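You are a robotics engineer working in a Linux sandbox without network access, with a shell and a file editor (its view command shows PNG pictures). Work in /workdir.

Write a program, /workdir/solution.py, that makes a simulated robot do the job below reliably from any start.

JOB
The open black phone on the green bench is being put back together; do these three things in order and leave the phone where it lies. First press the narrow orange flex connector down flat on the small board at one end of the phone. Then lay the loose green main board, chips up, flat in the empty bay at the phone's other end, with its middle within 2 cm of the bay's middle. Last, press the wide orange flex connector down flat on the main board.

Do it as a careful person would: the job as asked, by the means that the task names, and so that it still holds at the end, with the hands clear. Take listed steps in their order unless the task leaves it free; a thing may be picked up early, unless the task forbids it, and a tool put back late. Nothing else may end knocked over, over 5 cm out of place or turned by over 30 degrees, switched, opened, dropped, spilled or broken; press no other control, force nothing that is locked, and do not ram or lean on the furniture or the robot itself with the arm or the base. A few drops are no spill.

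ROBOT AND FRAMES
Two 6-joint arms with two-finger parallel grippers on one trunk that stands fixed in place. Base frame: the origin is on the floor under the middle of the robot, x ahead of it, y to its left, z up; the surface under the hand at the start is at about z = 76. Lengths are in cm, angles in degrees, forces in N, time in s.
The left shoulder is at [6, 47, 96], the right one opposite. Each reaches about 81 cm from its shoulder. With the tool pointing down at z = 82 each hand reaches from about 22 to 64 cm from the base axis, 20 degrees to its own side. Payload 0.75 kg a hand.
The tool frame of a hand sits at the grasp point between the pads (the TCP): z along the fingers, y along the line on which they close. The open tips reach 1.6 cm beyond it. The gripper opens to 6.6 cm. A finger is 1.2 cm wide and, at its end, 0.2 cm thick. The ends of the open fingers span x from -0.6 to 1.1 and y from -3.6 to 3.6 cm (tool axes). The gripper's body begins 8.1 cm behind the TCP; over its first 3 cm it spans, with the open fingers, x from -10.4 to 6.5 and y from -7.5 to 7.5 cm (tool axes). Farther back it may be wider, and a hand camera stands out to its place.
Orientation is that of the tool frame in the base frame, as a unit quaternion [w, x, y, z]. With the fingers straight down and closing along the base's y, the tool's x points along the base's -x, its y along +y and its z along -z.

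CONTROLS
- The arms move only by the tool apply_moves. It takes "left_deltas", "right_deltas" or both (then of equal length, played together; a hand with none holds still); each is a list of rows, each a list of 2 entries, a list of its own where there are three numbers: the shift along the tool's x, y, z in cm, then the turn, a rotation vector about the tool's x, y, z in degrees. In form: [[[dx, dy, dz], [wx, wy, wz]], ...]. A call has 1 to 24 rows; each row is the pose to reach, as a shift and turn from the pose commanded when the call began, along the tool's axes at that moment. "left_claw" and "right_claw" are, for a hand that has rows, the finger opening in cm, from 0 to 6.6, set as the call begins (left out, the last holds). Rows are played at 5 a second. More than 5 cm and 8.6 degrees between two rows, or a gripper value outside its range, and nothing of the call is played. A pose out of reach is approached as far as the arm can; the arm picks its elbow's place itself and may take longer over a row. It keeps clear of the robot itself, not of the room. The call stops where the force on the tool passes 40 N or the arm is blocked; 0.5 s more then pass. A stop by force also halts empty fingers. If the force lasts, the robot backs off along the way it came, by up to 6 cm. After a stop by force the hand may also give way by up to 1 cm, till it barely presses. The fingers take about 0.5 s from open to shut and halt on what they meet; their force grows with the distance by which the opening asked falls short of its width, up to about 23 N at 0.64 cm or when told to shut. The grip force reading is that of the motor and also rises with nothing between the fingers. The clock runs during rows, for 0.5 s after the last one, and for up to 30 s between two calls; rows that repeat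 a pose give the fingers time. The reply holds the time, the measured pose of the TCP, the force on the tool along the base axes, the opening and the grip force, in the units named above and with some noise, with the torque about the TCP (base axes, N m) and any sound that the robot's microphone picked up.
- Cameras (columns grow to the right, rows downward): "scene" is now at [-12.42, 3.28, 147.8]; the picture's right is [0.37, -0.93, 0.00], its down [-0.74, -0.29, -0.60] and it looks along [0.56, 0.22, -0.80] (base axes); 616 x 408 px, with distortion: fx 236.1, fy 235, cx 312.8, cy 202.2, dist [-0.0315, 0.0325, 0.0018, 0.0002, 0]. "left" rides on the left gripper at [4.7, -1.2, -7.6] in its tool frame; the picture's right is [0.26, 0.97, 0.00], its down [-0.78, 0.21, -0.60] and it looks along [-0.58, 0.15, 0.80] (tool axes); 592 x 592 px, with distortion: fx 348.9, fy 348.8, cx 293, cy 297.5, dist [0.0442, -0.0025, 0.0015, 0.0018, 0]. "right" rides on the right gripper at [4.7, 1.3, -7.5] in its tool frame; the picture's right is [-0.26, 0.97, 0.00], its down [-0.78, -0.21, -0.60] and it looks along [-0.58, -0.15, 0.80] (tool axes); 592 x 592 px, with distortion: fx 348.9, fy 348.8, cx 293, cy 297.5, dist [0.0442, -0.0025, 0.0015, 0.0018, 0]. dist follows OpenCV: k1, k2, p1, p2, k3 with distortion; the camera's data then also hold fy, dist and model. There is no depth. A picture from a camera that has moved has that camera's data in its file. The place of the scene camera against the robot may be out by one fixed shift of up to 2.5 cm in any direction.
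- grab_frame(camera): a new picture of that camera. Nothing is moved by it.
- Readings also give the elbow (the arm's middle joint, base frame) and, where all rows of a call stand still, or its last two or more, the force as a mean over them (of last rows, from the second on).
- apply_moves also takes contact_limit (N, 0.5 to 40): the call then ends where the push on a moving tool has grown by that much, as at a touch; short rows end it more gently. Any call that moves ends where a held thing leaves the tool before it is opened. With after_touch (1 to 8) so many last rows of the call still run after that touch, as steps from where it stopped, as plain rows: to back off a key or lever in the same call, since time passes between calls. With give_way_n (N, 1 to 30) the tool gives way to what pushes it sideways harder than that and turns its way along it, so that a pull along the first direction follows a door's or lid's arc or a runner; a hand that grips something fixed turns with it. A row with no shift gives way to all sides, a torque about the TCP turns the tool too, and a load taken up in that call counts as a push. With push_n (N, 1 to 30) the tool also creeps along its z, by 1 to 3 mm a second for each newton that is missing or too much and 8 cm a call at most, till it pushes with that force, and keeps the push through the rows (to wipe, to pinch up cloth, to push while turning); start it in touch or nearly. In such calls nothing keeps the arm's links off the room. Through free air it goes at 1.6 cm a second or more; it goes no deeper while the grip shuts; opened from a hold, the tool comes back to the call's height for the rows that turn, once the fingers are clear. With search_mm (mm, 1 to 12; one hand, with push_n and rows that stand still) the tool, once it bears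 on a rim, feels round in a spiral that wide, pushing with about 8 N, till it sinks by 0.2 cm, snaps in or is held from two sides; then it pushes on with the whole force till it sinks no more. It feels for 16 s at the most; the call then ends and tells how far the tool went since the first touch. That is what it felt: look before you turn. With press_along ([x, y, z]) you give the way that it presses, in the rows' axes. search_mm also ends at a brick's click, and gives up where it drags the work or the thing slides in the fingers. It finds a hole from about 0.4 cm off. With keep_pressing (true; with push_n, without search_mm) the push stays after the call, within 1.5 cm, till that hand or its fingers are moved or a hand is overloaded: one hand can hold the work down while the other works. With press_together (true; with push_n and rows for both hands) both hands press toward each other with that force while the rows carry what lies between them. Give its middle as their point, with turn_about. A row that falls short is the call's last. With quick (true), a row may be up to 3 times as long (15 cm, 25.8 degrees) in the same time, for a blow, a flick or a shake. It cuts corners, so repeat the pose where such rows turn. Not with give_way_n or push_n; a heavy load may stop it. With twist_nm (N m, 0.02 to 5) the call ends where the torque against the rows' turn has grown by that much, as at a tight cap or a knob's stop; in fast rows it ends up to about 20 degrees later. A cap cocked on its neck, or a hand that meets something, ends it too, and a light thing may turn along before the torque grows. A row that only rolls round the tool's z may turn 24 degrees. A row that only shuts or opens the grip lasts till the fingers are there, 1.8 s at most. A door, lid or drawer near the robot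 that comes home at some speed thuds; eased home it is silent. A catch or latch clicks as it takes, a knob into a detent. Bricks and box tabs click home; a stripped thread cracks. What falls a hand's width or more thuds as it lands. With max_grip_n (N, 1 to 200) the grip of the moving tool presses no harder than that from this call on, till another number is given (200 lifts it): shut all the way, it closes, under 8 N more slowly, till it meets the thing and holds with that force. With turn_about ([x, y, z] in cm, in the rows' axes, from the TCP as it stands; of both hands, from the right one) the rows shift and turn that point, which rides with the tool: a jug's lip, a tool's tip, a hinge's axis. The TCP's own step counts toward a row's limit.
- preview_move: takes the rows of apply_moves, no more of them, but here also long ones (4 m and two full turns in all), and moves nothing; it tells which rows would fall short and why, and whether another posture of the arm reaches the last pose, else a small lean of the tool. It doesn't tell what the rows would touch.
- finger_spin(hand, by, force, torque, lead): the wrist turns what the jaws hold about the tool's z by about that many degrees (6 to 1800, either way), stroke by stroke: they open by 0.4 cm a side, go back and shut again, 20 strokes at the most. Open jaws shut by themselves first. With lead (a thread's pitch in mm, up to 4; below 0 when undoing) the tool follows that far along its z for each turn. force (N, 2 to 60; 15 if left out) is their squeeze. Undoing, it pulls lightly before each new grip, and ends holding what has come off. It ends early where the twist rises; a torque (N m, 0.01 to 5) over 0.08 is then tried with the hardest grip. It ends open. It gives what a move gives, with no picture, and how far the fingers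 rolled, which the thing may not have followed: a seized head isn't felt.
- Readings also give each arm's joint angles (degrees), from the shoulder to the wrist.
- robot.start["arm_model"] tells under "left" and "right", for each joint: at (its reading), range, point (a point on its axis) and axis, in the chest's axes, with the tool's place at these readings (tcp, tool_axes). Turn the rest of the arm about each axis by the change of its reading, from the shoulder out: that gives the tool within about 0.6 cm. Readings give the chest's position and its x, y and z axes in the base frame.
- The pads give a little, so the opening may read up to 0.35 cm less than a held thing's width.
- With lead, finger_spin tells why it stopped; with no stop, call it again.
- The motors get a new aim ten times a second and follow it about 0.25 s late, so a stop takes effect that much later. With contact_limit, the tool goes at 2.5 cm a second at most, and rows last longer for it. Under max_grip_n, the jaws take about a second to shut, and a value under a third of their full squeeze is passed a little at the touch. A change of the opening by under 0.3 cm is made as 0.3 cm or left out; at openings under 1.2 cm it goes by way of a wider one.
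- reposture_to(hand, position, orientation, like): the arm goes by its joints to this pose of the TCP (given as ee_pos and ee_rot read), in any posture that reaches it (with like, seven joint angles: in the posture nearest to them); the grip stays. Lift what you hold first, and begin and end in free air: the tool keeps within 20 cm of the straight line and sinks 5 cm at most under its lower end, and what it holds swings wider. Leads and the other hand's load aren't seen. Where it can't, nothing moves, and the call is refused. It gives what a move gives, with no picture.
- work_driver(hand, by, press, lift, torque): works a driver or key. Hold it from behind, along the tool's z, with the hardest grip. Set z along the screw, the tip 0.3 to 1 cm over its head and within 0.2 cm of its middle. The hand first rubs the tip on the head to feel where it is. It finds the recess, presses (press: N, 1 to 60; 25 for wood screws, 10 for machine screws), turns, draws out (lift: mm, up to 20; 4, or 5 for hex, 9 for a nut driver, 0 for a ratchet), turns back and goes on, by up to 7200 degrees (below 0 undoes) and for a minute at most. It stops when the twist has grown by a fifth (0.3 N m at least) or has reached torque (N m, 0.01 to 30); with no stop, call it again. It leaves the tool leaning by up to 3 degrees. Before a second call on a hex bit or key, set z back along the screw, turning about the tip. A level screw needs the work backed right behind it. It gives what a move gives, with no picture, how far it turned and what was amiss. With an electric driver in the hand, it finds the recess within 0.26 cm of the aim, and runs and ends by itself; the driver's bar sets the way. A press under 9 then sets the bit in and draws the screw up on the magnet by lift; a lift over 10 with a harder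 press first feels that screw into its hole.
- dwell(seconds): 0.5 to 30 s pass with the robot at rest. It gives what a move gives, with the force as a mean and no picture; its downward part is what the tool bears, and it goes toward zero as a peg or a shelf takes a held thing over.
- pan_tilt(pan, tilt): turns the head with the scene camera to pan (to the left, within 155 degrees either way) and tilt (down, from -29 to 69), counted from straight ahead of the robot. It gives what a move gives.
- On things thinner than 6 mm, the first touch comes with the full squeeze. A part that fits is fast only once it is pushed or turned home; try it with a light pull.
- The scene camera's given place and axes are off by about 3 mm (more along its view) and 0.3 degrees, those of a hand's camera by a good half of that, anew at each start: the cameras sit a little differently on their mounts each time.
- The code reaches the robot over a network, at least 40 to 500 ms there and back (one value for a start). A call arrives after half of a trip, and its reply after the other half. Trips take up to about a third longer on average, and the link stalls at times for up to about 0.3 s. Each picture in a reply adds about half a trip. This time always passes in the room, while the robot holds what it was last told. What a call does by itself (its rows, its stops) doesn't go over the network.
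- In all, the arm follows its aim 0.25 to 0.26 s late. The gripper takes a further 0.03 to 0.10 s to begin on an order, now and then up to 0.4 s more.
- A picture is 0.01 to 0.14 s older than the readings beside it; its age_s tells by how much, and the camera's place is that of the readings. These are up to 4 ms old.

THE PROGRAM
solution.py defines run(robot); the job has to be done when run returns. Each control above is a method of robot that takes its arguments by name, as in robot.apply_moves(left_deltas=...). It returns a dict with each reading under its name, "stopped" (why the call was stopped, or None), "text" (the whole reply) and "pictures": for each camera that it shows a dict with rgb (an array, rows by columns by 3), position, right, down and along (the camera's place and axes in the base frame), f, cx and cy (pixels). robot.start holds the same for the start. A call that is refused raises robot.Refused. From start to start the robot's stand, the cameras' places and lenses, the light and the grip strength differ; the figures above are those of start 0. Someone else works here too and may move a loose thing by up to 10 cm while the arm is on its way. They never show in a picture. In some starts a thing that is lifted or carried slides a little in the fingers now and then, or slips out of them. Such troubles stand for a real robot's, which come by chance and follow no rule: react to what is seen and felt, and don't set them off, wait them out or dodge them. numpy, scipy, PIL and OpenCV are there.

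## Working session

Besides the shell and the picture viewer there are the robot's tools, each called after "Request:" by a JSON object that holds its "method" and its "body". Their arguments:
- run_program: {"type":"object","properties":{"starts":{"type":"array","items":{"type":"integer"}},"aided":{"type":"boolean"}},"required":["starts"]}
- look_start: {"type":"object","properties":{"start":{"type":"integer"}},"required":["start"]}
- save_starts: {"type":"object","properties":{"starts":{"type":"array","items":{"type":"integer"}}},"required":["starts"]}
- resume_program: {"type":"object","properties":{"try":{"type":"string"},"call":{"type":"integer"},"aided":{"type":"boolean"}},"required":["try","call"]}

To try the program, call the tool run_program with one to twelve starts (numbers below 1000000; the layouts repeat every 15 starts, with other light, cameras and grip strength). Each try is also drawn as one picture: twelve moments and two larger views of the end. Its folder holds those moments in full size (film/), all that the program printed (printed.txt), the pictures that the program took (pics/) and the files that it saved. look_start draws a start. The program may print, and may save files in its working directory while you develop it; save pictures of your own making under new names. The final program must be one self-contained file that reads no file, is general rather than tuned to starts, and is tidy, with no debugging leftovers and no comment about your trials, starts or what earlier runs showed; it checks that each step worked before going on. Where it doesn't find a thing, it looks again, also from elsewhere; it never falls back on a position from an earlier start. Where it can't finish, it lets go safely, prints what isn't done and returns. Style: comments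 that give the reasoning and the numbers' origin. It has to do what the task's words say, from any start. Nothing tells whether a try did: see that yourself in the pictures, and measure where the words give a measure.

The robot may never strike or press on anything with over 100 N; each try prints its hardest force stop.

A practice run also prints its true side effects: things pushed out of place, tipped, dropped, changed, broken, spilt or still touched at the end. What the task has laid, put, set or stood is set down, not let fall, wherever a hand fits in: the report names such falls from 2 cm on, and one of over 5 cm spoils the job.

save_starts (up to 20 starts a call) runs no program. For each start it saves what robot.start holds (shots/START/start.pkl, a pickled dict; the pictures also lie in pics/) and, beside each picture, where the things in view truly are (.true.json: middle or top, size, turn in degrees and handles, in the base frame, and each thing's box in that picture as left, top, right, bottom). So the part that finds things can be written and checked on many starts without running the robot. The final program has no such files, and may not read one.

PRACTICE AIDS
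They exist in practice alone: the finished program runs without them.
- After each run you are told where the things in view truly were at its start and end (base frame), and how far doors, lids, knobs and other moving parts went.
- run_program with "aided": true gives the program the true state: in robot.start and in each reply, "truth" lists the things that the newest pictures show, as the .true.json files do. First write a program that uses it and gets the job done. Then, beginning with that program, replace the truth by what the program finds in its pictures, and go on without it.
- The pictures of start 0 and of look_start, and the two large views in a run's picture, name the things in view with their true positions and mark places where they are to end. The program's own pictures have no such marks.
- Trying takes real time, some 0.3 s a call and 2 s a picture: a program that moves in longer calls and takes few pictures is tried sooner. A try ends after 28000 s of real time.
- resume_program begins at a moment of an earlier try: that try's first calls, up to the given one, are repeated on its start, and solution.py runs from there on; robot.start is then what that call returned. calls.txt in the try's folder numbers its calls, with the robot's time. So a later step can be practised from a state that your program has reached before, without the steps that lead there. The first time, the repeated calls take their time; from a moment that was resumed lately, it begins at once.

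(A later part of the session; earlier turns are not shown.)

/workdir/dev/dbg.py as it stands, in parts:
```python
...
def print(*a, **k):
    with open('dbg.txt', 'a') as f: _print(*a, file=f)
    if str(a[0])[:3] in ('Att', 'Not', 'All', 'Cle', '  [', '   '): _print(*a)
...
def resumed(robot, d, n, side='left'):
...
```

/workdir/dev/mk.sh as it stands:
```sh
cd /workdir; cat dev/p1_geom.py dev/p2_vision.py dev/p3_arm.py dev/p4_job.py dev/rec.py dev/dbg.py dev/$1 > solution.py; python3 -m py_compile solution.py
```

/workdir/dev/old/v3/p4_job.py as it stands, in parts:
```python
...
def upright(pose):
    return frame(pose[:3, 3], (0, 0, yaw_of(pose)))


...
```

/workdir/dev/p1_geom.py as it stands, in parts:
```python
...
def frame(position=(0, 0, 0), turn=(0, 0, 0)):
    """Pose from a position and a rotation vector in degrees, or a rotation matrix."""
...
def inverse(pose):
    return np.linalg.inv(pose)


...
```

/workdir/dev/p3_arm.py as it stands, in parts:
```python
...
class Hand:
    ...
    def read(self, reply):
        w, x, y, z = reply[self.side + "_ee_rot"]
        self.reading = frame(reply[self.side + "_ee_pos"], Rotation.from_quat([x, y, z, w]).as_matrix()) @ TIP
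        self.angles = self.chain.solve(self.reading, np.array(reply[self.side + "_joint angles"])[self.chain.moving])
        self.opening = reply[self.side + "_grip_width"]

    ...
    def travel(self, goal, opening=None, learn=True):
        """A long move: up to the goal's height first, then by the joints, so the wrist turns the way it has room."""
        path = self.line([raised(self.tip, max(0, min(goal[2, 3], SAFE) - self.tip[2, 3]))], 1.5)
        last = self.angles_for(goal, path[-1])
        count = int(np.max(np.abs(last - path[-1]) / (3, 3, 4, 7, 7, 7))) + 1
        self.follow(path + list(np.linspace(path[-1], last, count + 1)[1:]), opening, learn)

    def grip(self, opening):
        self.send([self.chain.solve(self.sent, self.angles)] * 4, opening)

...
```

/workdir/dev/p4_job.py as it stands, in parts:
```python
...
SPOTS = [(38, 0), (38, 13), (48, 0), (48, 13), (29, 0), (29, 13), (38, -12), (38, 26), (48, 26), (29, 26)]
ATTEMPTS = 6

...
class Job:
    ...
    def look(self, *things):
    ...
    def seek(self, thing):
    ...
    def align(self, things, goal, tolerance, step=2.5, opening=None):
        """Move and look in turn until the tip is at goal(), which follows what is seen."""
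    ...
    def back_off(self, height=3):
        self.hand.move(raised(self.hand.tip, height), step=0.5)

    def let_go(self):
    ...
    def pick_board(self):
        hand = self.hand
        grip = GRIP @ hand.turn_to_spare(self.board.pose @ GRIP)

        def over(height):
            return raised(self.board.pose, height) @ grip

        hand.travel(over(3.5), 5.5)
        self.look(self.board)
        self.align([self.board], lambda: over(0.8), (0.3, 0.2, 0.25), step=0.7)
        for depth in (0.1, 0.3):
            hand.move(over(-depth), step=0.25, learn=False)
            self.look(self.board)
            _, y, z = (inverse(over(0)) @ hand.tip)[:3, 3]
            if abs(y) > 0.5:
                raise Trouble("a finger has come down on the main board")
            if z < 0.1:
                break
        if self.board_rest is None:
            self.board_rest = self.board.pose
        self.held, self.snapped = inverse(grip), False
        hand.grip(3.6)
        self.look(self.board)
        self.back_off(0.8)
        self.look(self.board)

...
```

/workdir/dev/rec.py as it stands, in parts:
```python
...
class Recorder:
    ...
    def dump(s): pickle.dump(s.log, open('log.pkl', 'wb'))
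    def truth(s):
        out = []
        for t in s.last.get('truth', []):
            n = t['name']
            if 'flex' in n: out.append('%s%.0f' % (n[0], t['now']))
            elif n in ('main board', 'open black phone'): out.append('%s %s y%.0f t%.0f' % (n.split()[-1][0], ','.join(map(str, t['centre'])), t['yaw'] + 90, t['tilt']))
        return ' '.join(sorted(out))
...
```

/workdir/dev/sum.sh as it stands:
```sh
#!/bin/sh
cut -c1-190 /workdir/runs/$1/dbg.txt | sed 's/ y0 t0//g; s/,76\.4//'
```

```bash
cd /workdir; for s in 17 18 19 20 21 22; do sh dev/sum.sh 024_start$s | grep "PRESS\|SEATED\|ANGLE" | cut -d'|' -f1 | tr '\n' ';' | sed 's/SEATED True z//g; s/PRESS//g; s/[0-9]* [0-9]*s //g'; echo; done; sh dev/sum.sh 024_start19 | cut -c1-170 | sed -n '11,62p'
```

```text
14  False [-0.6, 6.0, 9.6] [2.1, 3.0, 9.6];ANGLE narr 0.5 ; [0.14 0.15 0.11 0.12] ;79  True [-1.0, 5.0, 7.2, 10.4, 9.4] [-6.5, 7.3, 9.4]; [0.02 0.01 0.01 0. ] ;92  False [-1.3, 9.2] [6.1, -8.5, 9.2];ANGLE wide -2.5 ; [0. 0. -0.01 -0. ] ;
15  False [-1.2, 11.8] [7.4, 10.3, 11.8];ANGLE narr 4.8 ; [0.11 0.11 0.12 0.11] ;85  True [0.0, 7.3, 10.0, 11.4] [3.7, -6.9, 11.4]; [-0. -0.02 0. -0.02] ;97  False [1.4, 6.5, 13.0] [7.2, -13.6, 13.0];ANGLE wide -2.2 ; [-0.01 -0.02 -0.01 -0.02] ;
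20  False [-2.0, 5.4, 8.8] [14.2, 13.4, 8.8];ANGLE narr 0.0 ; [0.14 0.14 0.12 0.12] ;135  True [-1.3, 7.0, 10.4, 10.8] [6.8, -7.9, 10.8]; [0.01 0.01 -0.01 -0. ] ;159  False [-0.6, 5.8, 6.5, 10.0] [6.7, -7.1, 10.0];ANGLE wide 1.2 ; [0.01 0.01 -0. 0. ] ;
16  False [-2.0, 6.5, 9.8] [-0.9, -0.5, 9.8];ANGLE narr -1.9 ; [0.11 0.11 0.11 0.11] ;84  True [-0.3, 9.8, 10.7, 12.8] [8.1, -10.8, 12.8]; [-0.01 0. 0. 0.01] ;95  False [-1.6, 9.0] [12.5, -19.7, 9.0];ANGLE wide -3.0 ; [-0.01 -0.01 0. 0. ] ;
13  False [-1.9, 11.2] [7.1, 9.9, 11.2];ANGLE narr 3.4 ; [0.12 0.13 0.12 0.12] ;70  True [0.0, 10.1, 10.7, 11.7, 12.0] [-4.9, 8.6, 12.0]; [-0. -0.01 0. 0. ] ;81  False [-1.6, 11.2] [8.5, -16.6, 11.2];ANGLE wide -2.2 ; [0. -0.01 0.01 -0. ] ;
15  False [-1.5, 5.5, 6.4, 8.2] [2.6, 1.9, 8.2];ANGLE narr 3.0 ; [0.12 0.12 0.11 0.12] ;90  True [-0.3, 4.7, 5.8, 9.7, 10.9, 11.9] [7.8, -10.2, 11.9]; [-0.01 -0.01 -0. -0. ] ;107  False [1.0, 4.2, 7.5, 10.1] [-0.7, 1.9, 10.1];ANGLE wide 0.2 ; [0. 0.02 -0.01 0.01] ;
24 44s ANGLE narr 0.0 | b 42.0,14.0,77.4 n1 p 42.9,-2.0 w24
28 57s seek phone [43.12 -1.7 75.94] [0. 0. -3.01] skew [0.67 1.76 0.02] | b 42.0,14.0,77.4 n1 p 42.9,-2.0 w24
30 62s seek main board [42.13 14.18 77. ] [-0.38 0.27 -2.78] skew [0.67 1.76 0.02] | b 42.0,14.0,77.4 n1 p 42.9,-2.0 w24
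30 62s == pick_board | b 42.0,14.0,77.4 n1 p 42.9,-2.0 w24
32 65s look tipB [-2.62 0.11 3.5 ] | b 42.0,14.0,77.4 n1 p 42.9,-2.0 w24
34 68s look miss [-0.04 -0.12 -0.08 -0.22 0.02 0.16] | b 42.0,14.0,77.4 n1 p 42.9,-2.0 w24
36 71s look tipB [-2.48 0.03 0.07] | b 42.0,14.0,77.4 n1 p 42.9,-2.0 w24
38 73s look held 4.41 [-0.03 -0.03 0.08] [-0.04 -0.21 -0.06] | b 42.0,14.0,77.4 n1 p 42.9,-2.0 w24
  [39] STOPPED stopped in row 1 (left hand): the held thing left the tool; the commanded pose is now the measured one
Attempt 1 to lay the main board in its bay failed: the left arm was stopped: stopped in row 1 (left hand): the held thing left the tool; the commanded pose is now the mea
43 83s seek phone [43.13 -1.65 75.87] [-0. 0. -3.03] skew [0.57 2.01 0.02] | b 42.0,13.7,77.4 n1 p 42.9,-2.0 w24
45 88s seek main board [42.19 13.92 76.99] [-0.46 -0.22 -3.11] skew [0.57 2.01 0.02] | b 42.0,13.7,77.4 n1 p 42.9,-2.0 w24
45 88s == pick_board | b 42.0,13.7,77.4 n1 p 42.9,-2.0 w24
47 91s look tipB [-2.73 -0.04 3.36] | b 42.0,13.7,77.4 n1 p 42.9,-2.0 w24
49 94s look miss [0.02 0.07 -0.03 0.33 -0.3 0.13] | b 42.0,13.7,77.4 n1 p 42.9,-2.0 w24
51 97s look tipB [-2.49 -0.01 0. ] | b 42.0,13.7,77.4 n1 p 42.9,-2.0 w24
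53 99s look held 4.41 [0.18 -0.03 -0.05] [-0.76 -0.22 -1.54] | b 42.2,13.7,77.4 y1 t1 n1 p 42.9,-2.0 w24
55 102s look held 4.41 [0.18 -0.03 -0.05] [-0.78 -0.1 -1.5 ] | b 42.1,13.8,78.1 y1 t1 n1 p 42.9,-2.0 w24
55 102s == slide_in | b 42.1,13.8,78.1 y1 t1 n1 p 42.9,-2.0 w24
  [56] STOPPED stopped in row 11 (left hand): the held thing left the tool; the commanded pose is now the measured one
Attempt 2 to lay the main board in its bay failed: the left arm was stopped: stopped in row 11 (left hand): the held thing left the tool; the commanded pose is now the me
60 113s seek phone [43.13 -1.7 76.04] [-0. 0. -3.12] skew [0.54 2.05 0.02] | b 43.2,9.4,77.4 y-1 t0 n1 p 42.9,-2.0 w24
62 118s seek main board [43.27 9.59 77. ] [-0.77 -0.04 -4.07] skew [0.54 2.05 0.02] | b 43.2,9.4,77.4 y-1 t0 n1 p 42.9,-2.0 w24
62 118s == pick_board | b 43.2,9.4,77.4 y-1 t0 n1 p 42.9,-2.0 w24
64 122s look tipB [-2.82 -0.19 3.58] | b 43.2,9.4,77.4 y-1 t0 n1 p 42.9,-2.0 w24
66 125s look miss [0.05 -0.03 0.04 0.36 -0.07 0.11] | b 43.2,9.4,77.4 y-1 t0 n1 p 42.9,-2.0 w24
68 128s look tipB [-2.44 -0.04 0.01] | b 43.3,9.4,77.4 y-1 t0 n1 p 42.9,-2.0 w24
70 130s look held 4.41 [-0.01 -0.03 -0.04] [0.13 0.24 -0.15] | b 43.3,9.3,77.4 y-1 t0 n1 p 42.9,-2.0 w24
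72 132s look held 4.41 [-0.01 -0.03 -0.04] [0.14 0.26 -0.14] | b 43.2,9.3,78.0 y-1 t1 n1 p 42.9,-2.0 w24
72 132s == slide_in | b 43.2,9.3,78.0 y-1 t1 n1 p 42.9,-2.0 w24
74 136s look tip [-2.34 7.39 2.5 ] edge [0.14 5.13 2.23] [8.23 -0.31 -0.15] | b 43.1,5.3,78.7 y0 t8 n1 p 42.9,-2.0 w24
76 138s look miss [-0.01 -0.19 0.22 -0.04 -0.2 -0.22] edge [-0.09 5. 1.04] [8.2 -0.05 0.22] | b 42.9,5.2,77.5 y0 t8 n1 p 42.9,-2.0 w24
79 140s look miss [-0.01 -0.06 -0.07 -0.03 -0.32 -0.35] edge [-0.09 4.88 1.31] [8.13 0.05 0.35] | b 42.9,5.1,77.8 y0 t8 n1 p 42.9,-2.0 w24
81 143s look miss [-0.05 -0.13 0.19 -0.06 -0.04 -0.26] edge [-0.04 4.84 0.45] [8.06 -0.06 0.27] | b 42.9,5.0,76.9 y0 t8 n1 p 42.9,-2.0 w24
89 150s look miss [0.06 -0.12 0.07 0.18 -0.16 -0.2 ] edge [-0.16 4.82 0.57] [7.85 -0.01 0.2 ] | b 42.8,5.0,77.0 y0 t8 n1 p 42.9,-2.0 w24
91 153s look miss [0.04 0.02 -0.09 -0.28 -0.17 0.22] edge [-0.15 3.72 0.73] [8.41 0.09 -0.23] | b 42.7,3.9,77.2 y1 t8 n2 p 42.8,-2.0 y1 t0 w24
93 155s look miss [-0. -0.05 0.29 -0.16 -0.11 0.26] edge [-0.11 3.54 0.6 ] [4.31 0.06 -0.26] | b 42.6,3.7,76.9 y1 t4 n2 p 42.8,-2.1 y1 t0 w25
103 164s look miss [0.02 -0.01 -0.02 0.07 -0.02 -0.14] edge [-0.11 3.51 0.91] [4.07 -0.05 0.14] | b 42.6,3.7,77.2 y1 t4 n2 p 42.8,-2.0 y1 t0 w43
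122 182s look miss [0.01 0.01 0.12 1.32 0.04 0.14] edge [-0.12 3.3 0.82] [2.8 -0.19 -0.13] | b 42.6,3.5,77.1 y1 t3 n2 p 42.7,-2.1 y1 t0 w70
124 184s look tip [-2.51 5.59 0.92] edge [-0.07 3.32 0.46] [0.22 0.31 -0.13] | b 42.6,3.6,76.7 y1 t0 n2 p 42.7,-2.1 y1 t0 w70
127 190s look tip [-2. 4.5 4.09] edge [-0.09 3.33 0.42] [0.02 0.15 -0.11] | b 42.6,3.6,76.7 y1 t0 n2 p 42.7,-2.1 y1 t0 w70
127 190s SEATED True z [0.14 0.14 0.12 0.12] | b 42.6,3.6,76.7 y1 t0 n2 p 42.7,-2.1 y1 t0 w70
127 190s == push_home | b 42.6,3.6,76.7 y1 t0 n2 p 42.7,-2.1 y1 t0 w70
129 192s look miss [-0.1 0.04 -0.28 0. 0.1 0.19] | b 42.6,3.6,76.7 y1 t0 n2 p 42.7,-2.1 y1 t0 w70
131 195s look miss [0.06 -0.06 0.2 -0.12 -0.13 0.16] | b 42.6,3.6,76.7 y1 t0 n2 p 42.7,-2.1 y1 t0 w70
  [135] heard: snap
135 PRESS True [-1.3, 7.0, 10.4, 10.8] [6.8, -7.9, 10.8]
138 206s look tip [-1.99 4.7 3.77] edge [-0.09 3.3 0.29] [0.05 0.11 -0.08] | b 42.6,3.6,76.5 y1 t0 n2 p 42.7,-2.0 y1 t0 w70
138 206s SEATED True z [0.01 0.01 -0.01 -0. ] | b 42.6,3.6,76.5 y1 t0 n2 p 42.7,-2.0 y1 t0 w70
138 206s == press_flex | b 42.6,3.6,76.5 y1 t0 n2 p 42.7,-2.0 y1 t0 w70
140 208s look miss [0.13 0.17 0.12 -0.2 -0.33 0.29] | b 42.6,3.6,76.5 y1 t0 n2 p 42.7,-2.0 y1 t0 w70
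142 211s look miss [0.07 0.03 0.3 -0.2 -0.13 0.07] | b 42.6,3.6,76.5 y1 t0 n2 p 42.7,-2.0 y1 t0 w70
```

```bash
cd /workdir; python3 - <<'E'
p='dev/p4_job.py'; s=open(p).read()
s=s.replace("for depth in (0.1, 0.3):","for depth in (0.12, 0.25):").replace("            if z < 0.1:","            if z < 0.05:").replace("ATTEMPTS = 6","ATTEMPTS = 10")
open(p,'w').write(s)
E
sh dev/sum.sh 024_start17 | grep "==" | head -4
cat > dev/f3.py <<'E'
DROPS = [(-0.6, 9.6, 0), (-0.3, 7.6, 0), (-0.6, 10.75, 0)]
def run(robot):
    job, rb = resumed(robot, '024_start17', NCALL)
    try:
        h = job.hand
        h.sag = np.array([0, -0.9, 0.6, 0, 0, 0])
        job.seek(job.phone); job.seek(job.board); job.pick_board()
        for x, y, yaw in DROPS:
            goal = lambda: upright(job.phone.pose) @ frame((x, y, 2.1), (4, 0, yaw)) @ inverse(job.held)
            h.travel(goal()); job.look(job.board, job.phone); job.align([job.board, job.phone], goal, (0.3, 0.12, 0.3), step=0.4)
            h.grip(5.2); job.held = None; job.back_off(); job.look(job.phone)
            print('    DROP', x, y, rb.truth())
            for attempt in range(3):
                try:
                    job.let_go(); job.seek(job.phone); job.seek(job.board); job.pick_board(); print('    picked', rb.truth()); break
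                except Trouble as t: print('    trouble', t, rb.truth())
            else: break
    finally: rb.dump()
E
N=$(sh dev/sum.sh 024_start17 | grep -m1 "== pick" | cut -d' ' -f1); sed -i "s/NCALL/$N/" dev/f3.py; sh dev/mk.sh f3.py; echo $N
```

```text
5 22s == press_flex | b 37.0,14.0,77.4 n22 p 38.0,-2.0 w24
30 76s == pick_board | b 37.0,14.0,77.4 n1 p 38.0,-2.0 w24
40 90s == slide_in | b 37.1,14.1,78.3 n1 p 38.0,-2.0 w24
70 124s == push_home | b 38.1,3.5,76.7 n2 p 38.0,-2.1 w64
30
```

```bash
cd /workdir && ls dev runs | head -100 && wc -l dev/p*.py dev/rec.py dev/dbg.py dev/f3.py && cat dev/mk.sh dev/sum.sh && cat dev/p1_geom.py
```

```text
dev:
al.py
al2.py
base.py
cal1.py
cal2.py
cal2b.py
dbg.py
e1.py
e2.py
e3.py
e4.py
e5.py
e6.py
e7.py
e8.py
ex.py
f1.py
f2.py
f3.py
jt.py
lib.py
mk.sh
mont.py
old
ortho.py
p1_geom.py
p2_vision.py
p3_arm.py
p4_job.py
pics.py
plot.py
r3.py
rec.py
replay.py
res.py
sets.py
sfm.pkl
sfm.py
sfm2.pkl
sfm3.pkl
sum.sh
t1.py
t10.py
t11.py
t12.py
t13.py
t14.py
t15.py
t16.py
t17.py
t18.py
t19.py
t2.py
t20.py
t21.py
t22.py
t23.py
t3.py
t4.py
t5.py
t6.py
t7.py
t8.py
t9.py

runs:
002_start6
003_start2
004_start0
005_start0
006_start0
007_start0
008_start1
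009_start1
010_start1
010_start3
011_start1
012_start1
013_start1
013_start3
014_start1
015_start1
016_start1
017_start4
018_start4
019_start4
020_start10
020_start11
020_start5
020_start7
020_start8
020_start9
021_start12
021_start13
021_start14
021_start15
021_start16
021_start7
022_start13
   61 dev/p1_geom.py
  292 dev/p2_vision.py
  232 dev/p3_arm.py
  316 dev/p4_job.py
    6 dev/pics.py
    9 dev/plot.py
   26 dev/rec.py
   67 dev/dbg.py
   18 dev/f3.py
 1027 total
cd /workdir; cat dev/p1_geom.py dev/p2_vision.py dev/p3_arm.py dev/p4_job.py dev/rec.py dev/dbg.py dev/$1 > solution.py; python3 -m py_compile solution.py
#!/bin/sh
cut -c1-190 /workdir/runs/$1/dbg.txt | sed 's/ y0 t0//g; s/,76\.4//'
import copy
import itertools

import cv2
import numpy as np
from scipy.spatial.transform import Rotation

# ---------------------------------------------------------------- poses (4 x 4, cm)

UP = np.array([0.0, 0.0, 1.0])


def frame(position=(0, 0, 0), turn=(0, 0, 0)):
    """Pose from a position and a rotation vector in degrees, or a rotation matrix."""
    pose = np.eye(4)
    turn = np.asarray(turn, float)
    rotation = Rotation.from_rotvec(turn, degrees=True) if turn.ndim == 1 else Rotation.from_matrix(turn)
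    pose[:3, :3], pose[:3, 3] = rotation.as_matrix(), position
    return pose


def inverse(pose):
    return np.linalg.inv(pose)


def carry(pose, points):
    return np.asarray(points, float) @ pose[:3, :3].T + pose[:3, 3]


def turn_of(pose):
    return Rotation.from_matrix(pose[:3, :3]).as_rotvec(degrees=True)


def yaw_of(pose):
    return np.degrees(np.arctan2(pose[1, 0], pose[0, 0]))


def tilt_of(pose):
    return np.degrees(np.arccos(np.clip(pose[2, 2], -1, 1)))


def upright(pose):
    return frame(pose[:3, 3], (0, 0, yaw_of(pose)))


def raised(pose, height):
    return frame(height * UP) @ pose


def error_to(goal, pose):
    """The shift (cm) and turn (degrees) along the base axes that take pose to goal."""
    return np.append(goal[:3, 3] - pose[:3, 3], turn_of(goal @ inverse(pose)))


def stages(start, end, length, angle):
    """Poses along the straight way after start up to end, at most this length and angle apart."""
    shift, turn = np.split(error_to(end, start), 2)
    count = int(max(np.linalg.norm(shift) / length, np.linalg.norm(turn) / angle)) + 1
    return [frame(start[:3, 3] + share * shift, share * turn) @ frame(turn=start[:3, :3])
            for share in np.arange(1, count + 1) / count]
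```

```bash
cd /workdir && cat dev/p2_vision.py
```

```text
# ---------------------------------------------------------------- what the things look like

DARK, PLATE, WHITE = (55, 55, 58), (185, 185, 188), (225, 225, 225)
ORANGE, GREEN, COPPER, GOLD = (235, 130, 35), (25, 80, 55), (205, 135, 85), (220, 190, 120)
AROUND = (160, 175, 130)  # a mean of bench cover, tile and bay: all lighter than phone and board


def box(x0, x1, y0, y1):
    return [(x0, y0), (x1, y0), (x1, y1), (x0, y1)]


def disc(x, y, radius):
    return [(x + radius * np.cos(a), y + radius * np.sin(a)) for a in np.arange(12) * np.pi / 6]


class Look:
    """A flat thing as patches (colour, height, outline), painted in order, and their edges."""

    def __init__(self, patches, spacing, rough):
        self.half = np.abs(np.concatenate([outline for _, _, outline in patches])).max(axis=0)
        self.height = np.median([height for _, height, _ in patches])
        scale = 50
        size = int(2 * scale * (self.half.max() + 1))
        owner = np.zeros((size, size), np.uint8)
        for number, (_, _, outline) in enumerate(patches, 1):
            cv2.fillPoly(owner, [np.round(np.array(outline) * scale + size / 2).astype(np.int32)], number)
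        palette = np.array([AROUND] + [colour for colour, _, _ in patches], np.float32)
        self.painting, self.scale = palette[owner], scale

        def owner_at(point):
            column, row = np.round(point * scale + size / 2).astype(int)
            return owner[row, column]

        points, tangents, steps = [], [], []
        for number, (_, height, outline) in enumerate(patches, 1):
            corners = np.array(outline, float)
            for a, b in zip(corners, np.roll(corners, -1, axis=0)):
                length = np.linalg.norm(b - a)
                tangent = (b - a) / length
                across = 0.06 * np.array([-tangent[1], tangent[0]])
                count = max(1, int(length / spacing))
                for share in (np.arange(count) + 0.5) / count:
                    point = a + share * (b - a)
                    sides = owner_at(point + across), owner_at(point - across)
                    step = palette[sides[0]] - palette[sides[1]]
                    if number > rough and max(sides) == number and np.linalg.norm(step) > 80:
                        points.append([*point, height])
                        tangents.append([*tangent, 0])
                        steps.append(step / np.linalg.norm(step))
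        self.points, self.tangents, self.steps = map(np.array, (points, tangents, steps))


PHONE = Look([
    (DARK, 0.8, [(-3.8, -7.5), (-3.1, -8.2), (3.1, -8.2), (3.8, -7.5),
                 (3.8, 7.5), (3.1, 8.2), (-3.1, 8.2), (-3.8, 7.5)]),
    (PLATE, 0.6, box(-3.5, 3.5, -6.2, 7.4)),
    (GREEN, 0.55, box(-3.25, 2.0, -7.9, -6.35)),
    (PLATE, 0.7, box(-0.38, 0.27, -7.95, -7.33)),
    (DARK, 0.4, [(-3.07, -5.47), (-1.87, -5.47), (-1.87, -2.22), (-2.06, -2.07),
                 (-2.06, -1.25), (-1.76, -1.06), (-1.76, 2.37), (-3.07, 2.37)]),
    (DARK, 0.4, [(1.97, -5.68), (2.98, -5.68), (2.98, 2.37), (1.27, 2.37), (1.27, -1.15),
                 (2.08, -1.15), (2.08, -2.17), (1.27, -2.17), (1.27, -2.55), (1.97, -3.14)]),
    (ORANGE, 0.42, [(-1.53, -1.94), (0.66, -1.94), (0.66, -0.24), (1.69, 0.64), (1.69, 2.9), (-1.53, 2.9)]),
    (WHITE, 0.44, box(-0.48, 0.63, 0.40, 1.53)),
    (PLATE, 0.42, box(0.08, 0.48, 1.87, 2.9)),
    (ORANGE, 0.42, box(0.36, 1.55, -5.9, -4.66)),
    (DARK, 0.38, [(-3.5, 7.4), (1.2, 7.4), (1.2, 6.0), (3.5, 6.0), (3.5, 7.7), (-3.5, 7.7)]),
    (WHITE, 0.4, box(2.05, 2.87, 6.33, 7.15)),
], spacing=0.25, rough=3)

BOARD = Look([
    (GREEN, 0.08, [(-3.45, -2.25), (3.45, -2.25), (3.45, 2.25), (0.3, 2.25), (0.3, 1.43),
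                   (-0.72, 1.43), (-0.72, 2.25), (-3.45, 2.25)]),
    *[(GOLD, 0.08, disc(x, y, 0.185)) for x in (-3.19, 3.24) for y in (-2.01, 2.02)],
    (PLATE, 0.25, box(-3.02, -1.60, -1.20, -0.45)),
    (COPPER, 0.25, box(-1.96, -1.42, -0.31, 0.62)),
    (PLATE, 0.3, box(-2.92, -2.0, 1.03, 1.95)),
    (DARK, 0.3, disc(-2.47, 1.51, 0.33)),
    (PLATE, 0.25, box(-1.80, -0.88, 0.82, 2.03)),
    (PLATE, 0.25, box(-1.29, 2.65, -1.20, 0.50)),
    (COPPER, 0.25, box(-1.29, 1.95, -1.05, 0.50)),
    (PLATE, 0.25, box(-0.59, 0.33, 0.61, 1.37)),
    (COPPER, 0.25, box(0.53, 1.10, 0.72, 2.04)),
    (PLATE, 0.25, box(1.26, 2.72, 0.84, 2.02)),
], spacing=0.2, rough=1)


# ---------------------------------------------------------------- pictures

class View:
    """A picture with its camera; 'hidden' marks the pixels that show the robot's own fingers."""

    def __init__(self, picture):
        self.rgb = cv2.GaussianBlur(picture["rgb"].astype(np.float32), (0, 0), 0.7)
        self.pose = frame(picture["position"], np.array([picture[k] for k in ("right", "down", "along")]).T)
        self.focal = np.array([picture["f"], picture.get("fy", picture["f"])])
        self.centre = np.array([picture["cx"], picture["cy"]])
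        self.dist = picture.get("dist", np.zeros(5))
        self.hidden = np.zeros(self.rgb.shape[:2], np.uint8)

    def project(self, points):
        """Pixels of base-frame points; those behind or far beside the camera land off the picture."""
        local = carry(inverse(self.pose), points)
        x, y = np.moveaxis(np.clip(local[..., :2] / np.maximum(local[..., 2:], 1e-3), -1.6, 1.6), -1, 0)
        k1, k2, p1, p2, k3 = self.dist
        r2 = x * x + y * y
        radial = 1 + r2 * (k1 + r2 * (k2 + r2 * k3))
        bent = np.stack([x * radial + 2 * p1 * x * y + p2 * (r2 + 2 * x * x),
                         y * radial + 2 * p2 * x * y + p1 * (r2 + 2 * y * y)], axis=-1)
        return bent * self.focal + self.centre

    def colours(self, pixels):
        return cv2.remap(self.rgb, pixels.astype(np.float32), None, cv2.INTER_LINEAR,
                         borderMode=cv2.BORDER_REPLICATE)

    def shows(self, pixels):
        rows, columns = self.hidden.shape
        inside = np.all((pixels > 3) & (pixels < (columns - 4, rows - 4)), axis=-1)
        index = np.clip(np.round(pixels), 0, (columns - 1, rows - 1)).astype(int)
        return inside & (self.hidden[index[..., 1], index[..., 0]] == 0)

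    def without(self, pixels):
        """The same view with the hull of these pixels hidden too."""
        view = copy.copy(self)
        view.hidden = cv2.fillConvexPoly(self.hidden.copy(), cv2.convexHull(pixels.reshape(-1, 2).astype(np.int32)), 1)
        return view

    def edge_offsets(self, pixels, normals, steps, reach):
        """How far along its normal each expected colour step lies, and how steep it is there."""
        offsets = np.arange(-reach - 1, reach + 1.01, 0.5)
        line = pixels[:, None] + offsets[None, :, None] * normals[:, None]
        beside = (normals[:, ::-1] * (1.5, -1.5))[:, None]
        profile = (self.colours(line - beside) + self.colours(line) + self.colours(line + beside)) / 3
        level = np.einsum("nmc,nc->nm", profile, steps)
        slope = (level[:, 2:] - level[:, :-2]) * self.shows(line[:, 1:-1])
        offsets = offsets[1:-1]
        peaks = (slope[:, 1:-1] >= slope[:, 2:]) & (slope[:, 1:-1] > slope[:, :-2])
        # The root keeps a strong edge further off from outbidding a fair one close by.
        merit = peaks * np.sqrt(np.maximum(slope[:, 1:-1], 0)) / (1 + (offsets[1:-1] / reach) ** 2)
        best, rows = merit.argmax(axis=1) + 1, np.arange(len(pixels))
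        before, top, after = slope[rows, best - 1], slope[rows, best], slope[rows, best + 1]
        fine = 0.25 * (after - before) / np.maximum(2 * top - before - after, 1e-6)
        return offsets[best] + np.clip(fine, -0.25, 0.25), top * (merit.max(axis=1) > 0)


def fit_edges(view, place, tangents, sides, steps, spread, reaches):
    """Fit the parameters of place(parameters) -> edge points to the picture.

    spread is how far each parameter is expected to lie from zero; the search narrows through
    reaches (pixels). Returns the parameters, the share of the edge points in view that then lie
    on a fitting edge, and their number.
    """
    spread = np.append(spread, 0.5)  # one more: blur and glare widen what is light by a part of a pixel
    values = np.zeros(len(spread))
    lighter = np.clip(steps.sum(axis=1), -1, 1)
    for reach in reaches:
        points = place(values[:-1])
        pixels = view.project(points)
        normals = view.project(points + 0.01 * sides) - pixels
        along = view.project(points + 0.01 * tangents) - pixels
        along /= np.linalg.norm(along, axis=1, keepdims=True) + 1e-9
        normals -= along * np.sum(normals * along, axis=1, keepdims=True)
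        normals /= np.linalg.norm(normals, axis=1, keepdims=True) + 1e-9
        seen = view.shows(pixels)
        offsets, slopes = view.edge_offsets(pixels, normals, steps, reach)
        trust = seen * np.clip((slopes - 4) / 8, 0, 1)  # grain alone gives slopes up to 4 levels a pixel
        moved = [view.project(place(values[:-1] + nudge)) - pixels for nudge in 1e-3 * np.eye(len(values) - 1)]
        jacobian = np.column_stack([np.sum(m * normals, axis=1) / 1e-3 for m in moved] + [-lighter])
        offsets = offsets + values[-1] * lighter
        change = np.zeros(len(values))
        for width in (reach / 2, reach / 3, reach / 4, reach / 4):
            weights = trust / (1 + ((offsets - jacobian @ change) / width) ** 2) ** 2
            normal = jacobian.T @ (weights[:, None] * jacobian) + np.diag(spread ** -2.0)
            change = np.linalg.solve(normal, jacobian.T @ (weights * offsets) - values / spread ** 2)
        values += change
    return values[:-1], seen, (trust > 0.3) & (np.abs(offsets - jacobian @ change) < 0.8)


def refine(view, look, guess, tilt, reaches):
    """The pose near guess at which the look's edges fit the picture, and the share of them that do."""
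    def place(values):
        return carry(guess @ frame(values[:3], values[3:]), look.points)

    tangents = look.tangents @ guess[:3, :3].T
    sides = np.cross(guess[:3, 2], tangents)
    values, seen, fitting = fit_edges(view, place, tangents, sides, look.steps, [1, 1, 1, tilt, tilt, 5], reaches)
    return guess @ frame(values[:3], values[3:]), fitting.sum() / max(seen.sum(), 65)


HUES = np.float32([(0.2, 0.2, 0.2), (1, -1, 0), (0.3, 0.3, -0.6)]).T


def candidates(view, look, level, middle, radius, yaws, count):
    """Likely poses of a thing lying at this level near middle: its painting matched to a top view."""
    scale = 24 / look.half.max()  # pixels a cm: the thing is then about 48 pixels long
    side = 2 * int(scale * (np.linalg.norm(look.half) + 0.4)) + 1
    reach = int(radius * scale) + side // 2
    steps = (np.arange(3 * (2 * reach + 1)) - 3 * reach - 1) / (3 * scale)
    x, y = np.meshgrid(middle[0] + steps, middle[1] + steps)
    pixels = view.project(np.dstack([x, y, np.full_like(x, level + look.height)]))
    top = np.where(view.shows(pixels)[..., None], view.colours(pixels), np.float32(AROUND))
    top = cv2.GaussianBlur(cv2.resize(top, (2 * reach + 1,) * 2, interpolation=cv2.INTER_AREA), (0, 0), 0.7) @ HUES
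    painting = cv2.GaussianBlur(look.painting, (0, 0), 0.8 * look.scale / scale) @ HUES
    grid = np.dstack(np.meshgrid(*[(np.arange(side) - side // 2) / scale] * 2))
    scores = []
    for yaw in yaws:
        own = grid @ frame(turn=(0, 0, yaw))[:2, :2]
        template = cv2.remap(painting, np.float32(own * look.scale + len(painting) / 2), None, cv2.INTER_LINEAR,
                             borderMode=cv2.BORDER_REPLICATE)
        mask = np.all(np.abs(own) < look.half + 0.3, axis=2).astype(np.uint8)
        scores.append(cv2.matchTemplate(top, template, cv2.TM_CCOEFF_NORMED, mask=mask))
    scores = np.nan_to_num(np.array(scores), posinf=0, neginf=0)
    scores[scores > 1] = 0  # blank parts of the top view divide by nearly nothing
    rows, columns = np.indices(scores.shape[1:])
    for _ in range(count):
        turn, row, column = np.unravel_index(scores.argmax(), scores.shape)
        offset = (np.array([column, row]) - reach + side // 2) / scale
        yield frame((*(middle[:2] + offset), level), (0, 0, yaws[turn]))
        alike = np.abs((yaws - yaws[turn] + 180) % 360 - 180) < 25
        scores[alike[:, None, None] & (np.hypot(rows - row, columns - column) < 1.5 * scale)] = -1


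def snapped(view, look, guess):
    """guess, shifted in its own plane to where the look's edges show best."""
    steps = np.linspace(-0.8, 0.8, 21)
    shifts = np.array([(x, y, 0) for x in steps for y in steps])
    across = 0.07 * np.cross(UP, look.tangents)
    inner, outer = (view.project(carry(guess, shifts[:, None] + look.points + side)) for side in (across, -across))
    contrast = np.sum((view.colours(inner) - view.colours(outer)) * look.steps, axis=2)
    return guess @ frame(shifts[np.sum(np.clip(contrast, -40, 40) * view.shows(inner), axis=1).argmax()])


def best_fit(view, look, guesses, tilt):
    """The best pose that one of the guesses leads to, or None if none fits well."""
    best, best_share = None, 0.7
    for guess in guesses:
        near = snapped(view, look, guess)
        for start, reaches in ((near, (6, 4, 3, 2, 2)), (near, (12, 10, 8, 6, 4, 3, 2, 2)),
                               (guess, (10, 8, 6, 5, 4, 3, 2, 2))):
            pose, share = refine(view, look, start, tilt, reaches)
            if share > 0.86:
                return pose
            if share > best_share:
                best, best_share = pose, share
    return best


def find(view, look, level, middle, radius, tilt=3.0):
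    """The pose of a thing lying about level near middle, or None."""
    return best_fit(view, look, candidates(view, look, level, middle, radius, np.arange(0, 360, 7.5), 8), tilt)


def track(view, look, guess, tilt):
    """The pose of a thing that was last seen at guess, or None."""
    nearby = candidates(view, look, guess[2, 3], guess[:2, 3], 3, yaw_of(guess) + np.arange(-15, 16, 5), 4)
    return best_fit(view, look, itertools.chain([guess], nearby), tilt)


class Flex:
    """A flex connector: a flap hinged along its own x, orange up to 'film', then a steel strip."""

    def __init__(self, name, hinge, width, film, length):
        self.name, self.hinge, self.width, self.length = name, hinge, width, length
        across, along = np.linspace(-0.4, 0.4, 10) * width, np.linspace(0.05, length - 0.05, 12)
        edges = [(x, y, 0.07, 0, 1, 0) for x in across for y in (film, length)]
        edges += [(side * width / 2, y, 0.07, side, 0, 0) for y in along for side in (-1, 1)]
        self.points, self.outward = np.hsplit(np.array(edges, float), 2)

    def angle(self, view, phone):
        """How far it stands up, in degrees; None if too little of it shows."""
        def place(values):
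            return carry(phone @ self.hinge @ frame(values[:3], (values[3] + rough, 0, 0)), self.points)

        cooler = np.array([-1, 0, 1]) / 2 ** 0.5
        angles, scores = np.arange(0, 101, 2), []
        for angle in angles:
            pose = phone @ self.hinge @ frame(turn=(angle, 0, 0))
            pixels = view.project(carry(pose, [self.points - 0.05 * self.outward, self.points + 0.05 * self.outward]))
            inside, outside = view.colours(pixels) @ cooler
            scores.append(np.sum(np.clip(outside - inside, -50, 50) * view.shows(pixels).all(axis=0)))
        rough = angles[np.argmax(scores)]
        axes = (phone @ self.hinge @ frame(turn=(rough, 0, 0)))[:3, :3]
        sides = self.outward @ axes.T
        values, _, fitting = fit_edges(view, place, np.cross(axes[:, 2], sides), sides,
                                       np.tile(cooler, (len(sides), 1)), [0.03, 0.02, 0.03, 10], (4, 3, 2, 2))
        return rough + values[3] if fitting.mean() > 0.4 else None


NARROW = Flex("narrow flex connector", frame((0.96, -6.0, 0.62), (0, 0, 180)), 1.22, 0.57, 1.0)
WIDE = Flex("wide flex connector", frame((0.08, 3.0, 0.62)), 2.82, 0.68, 1.12)
```

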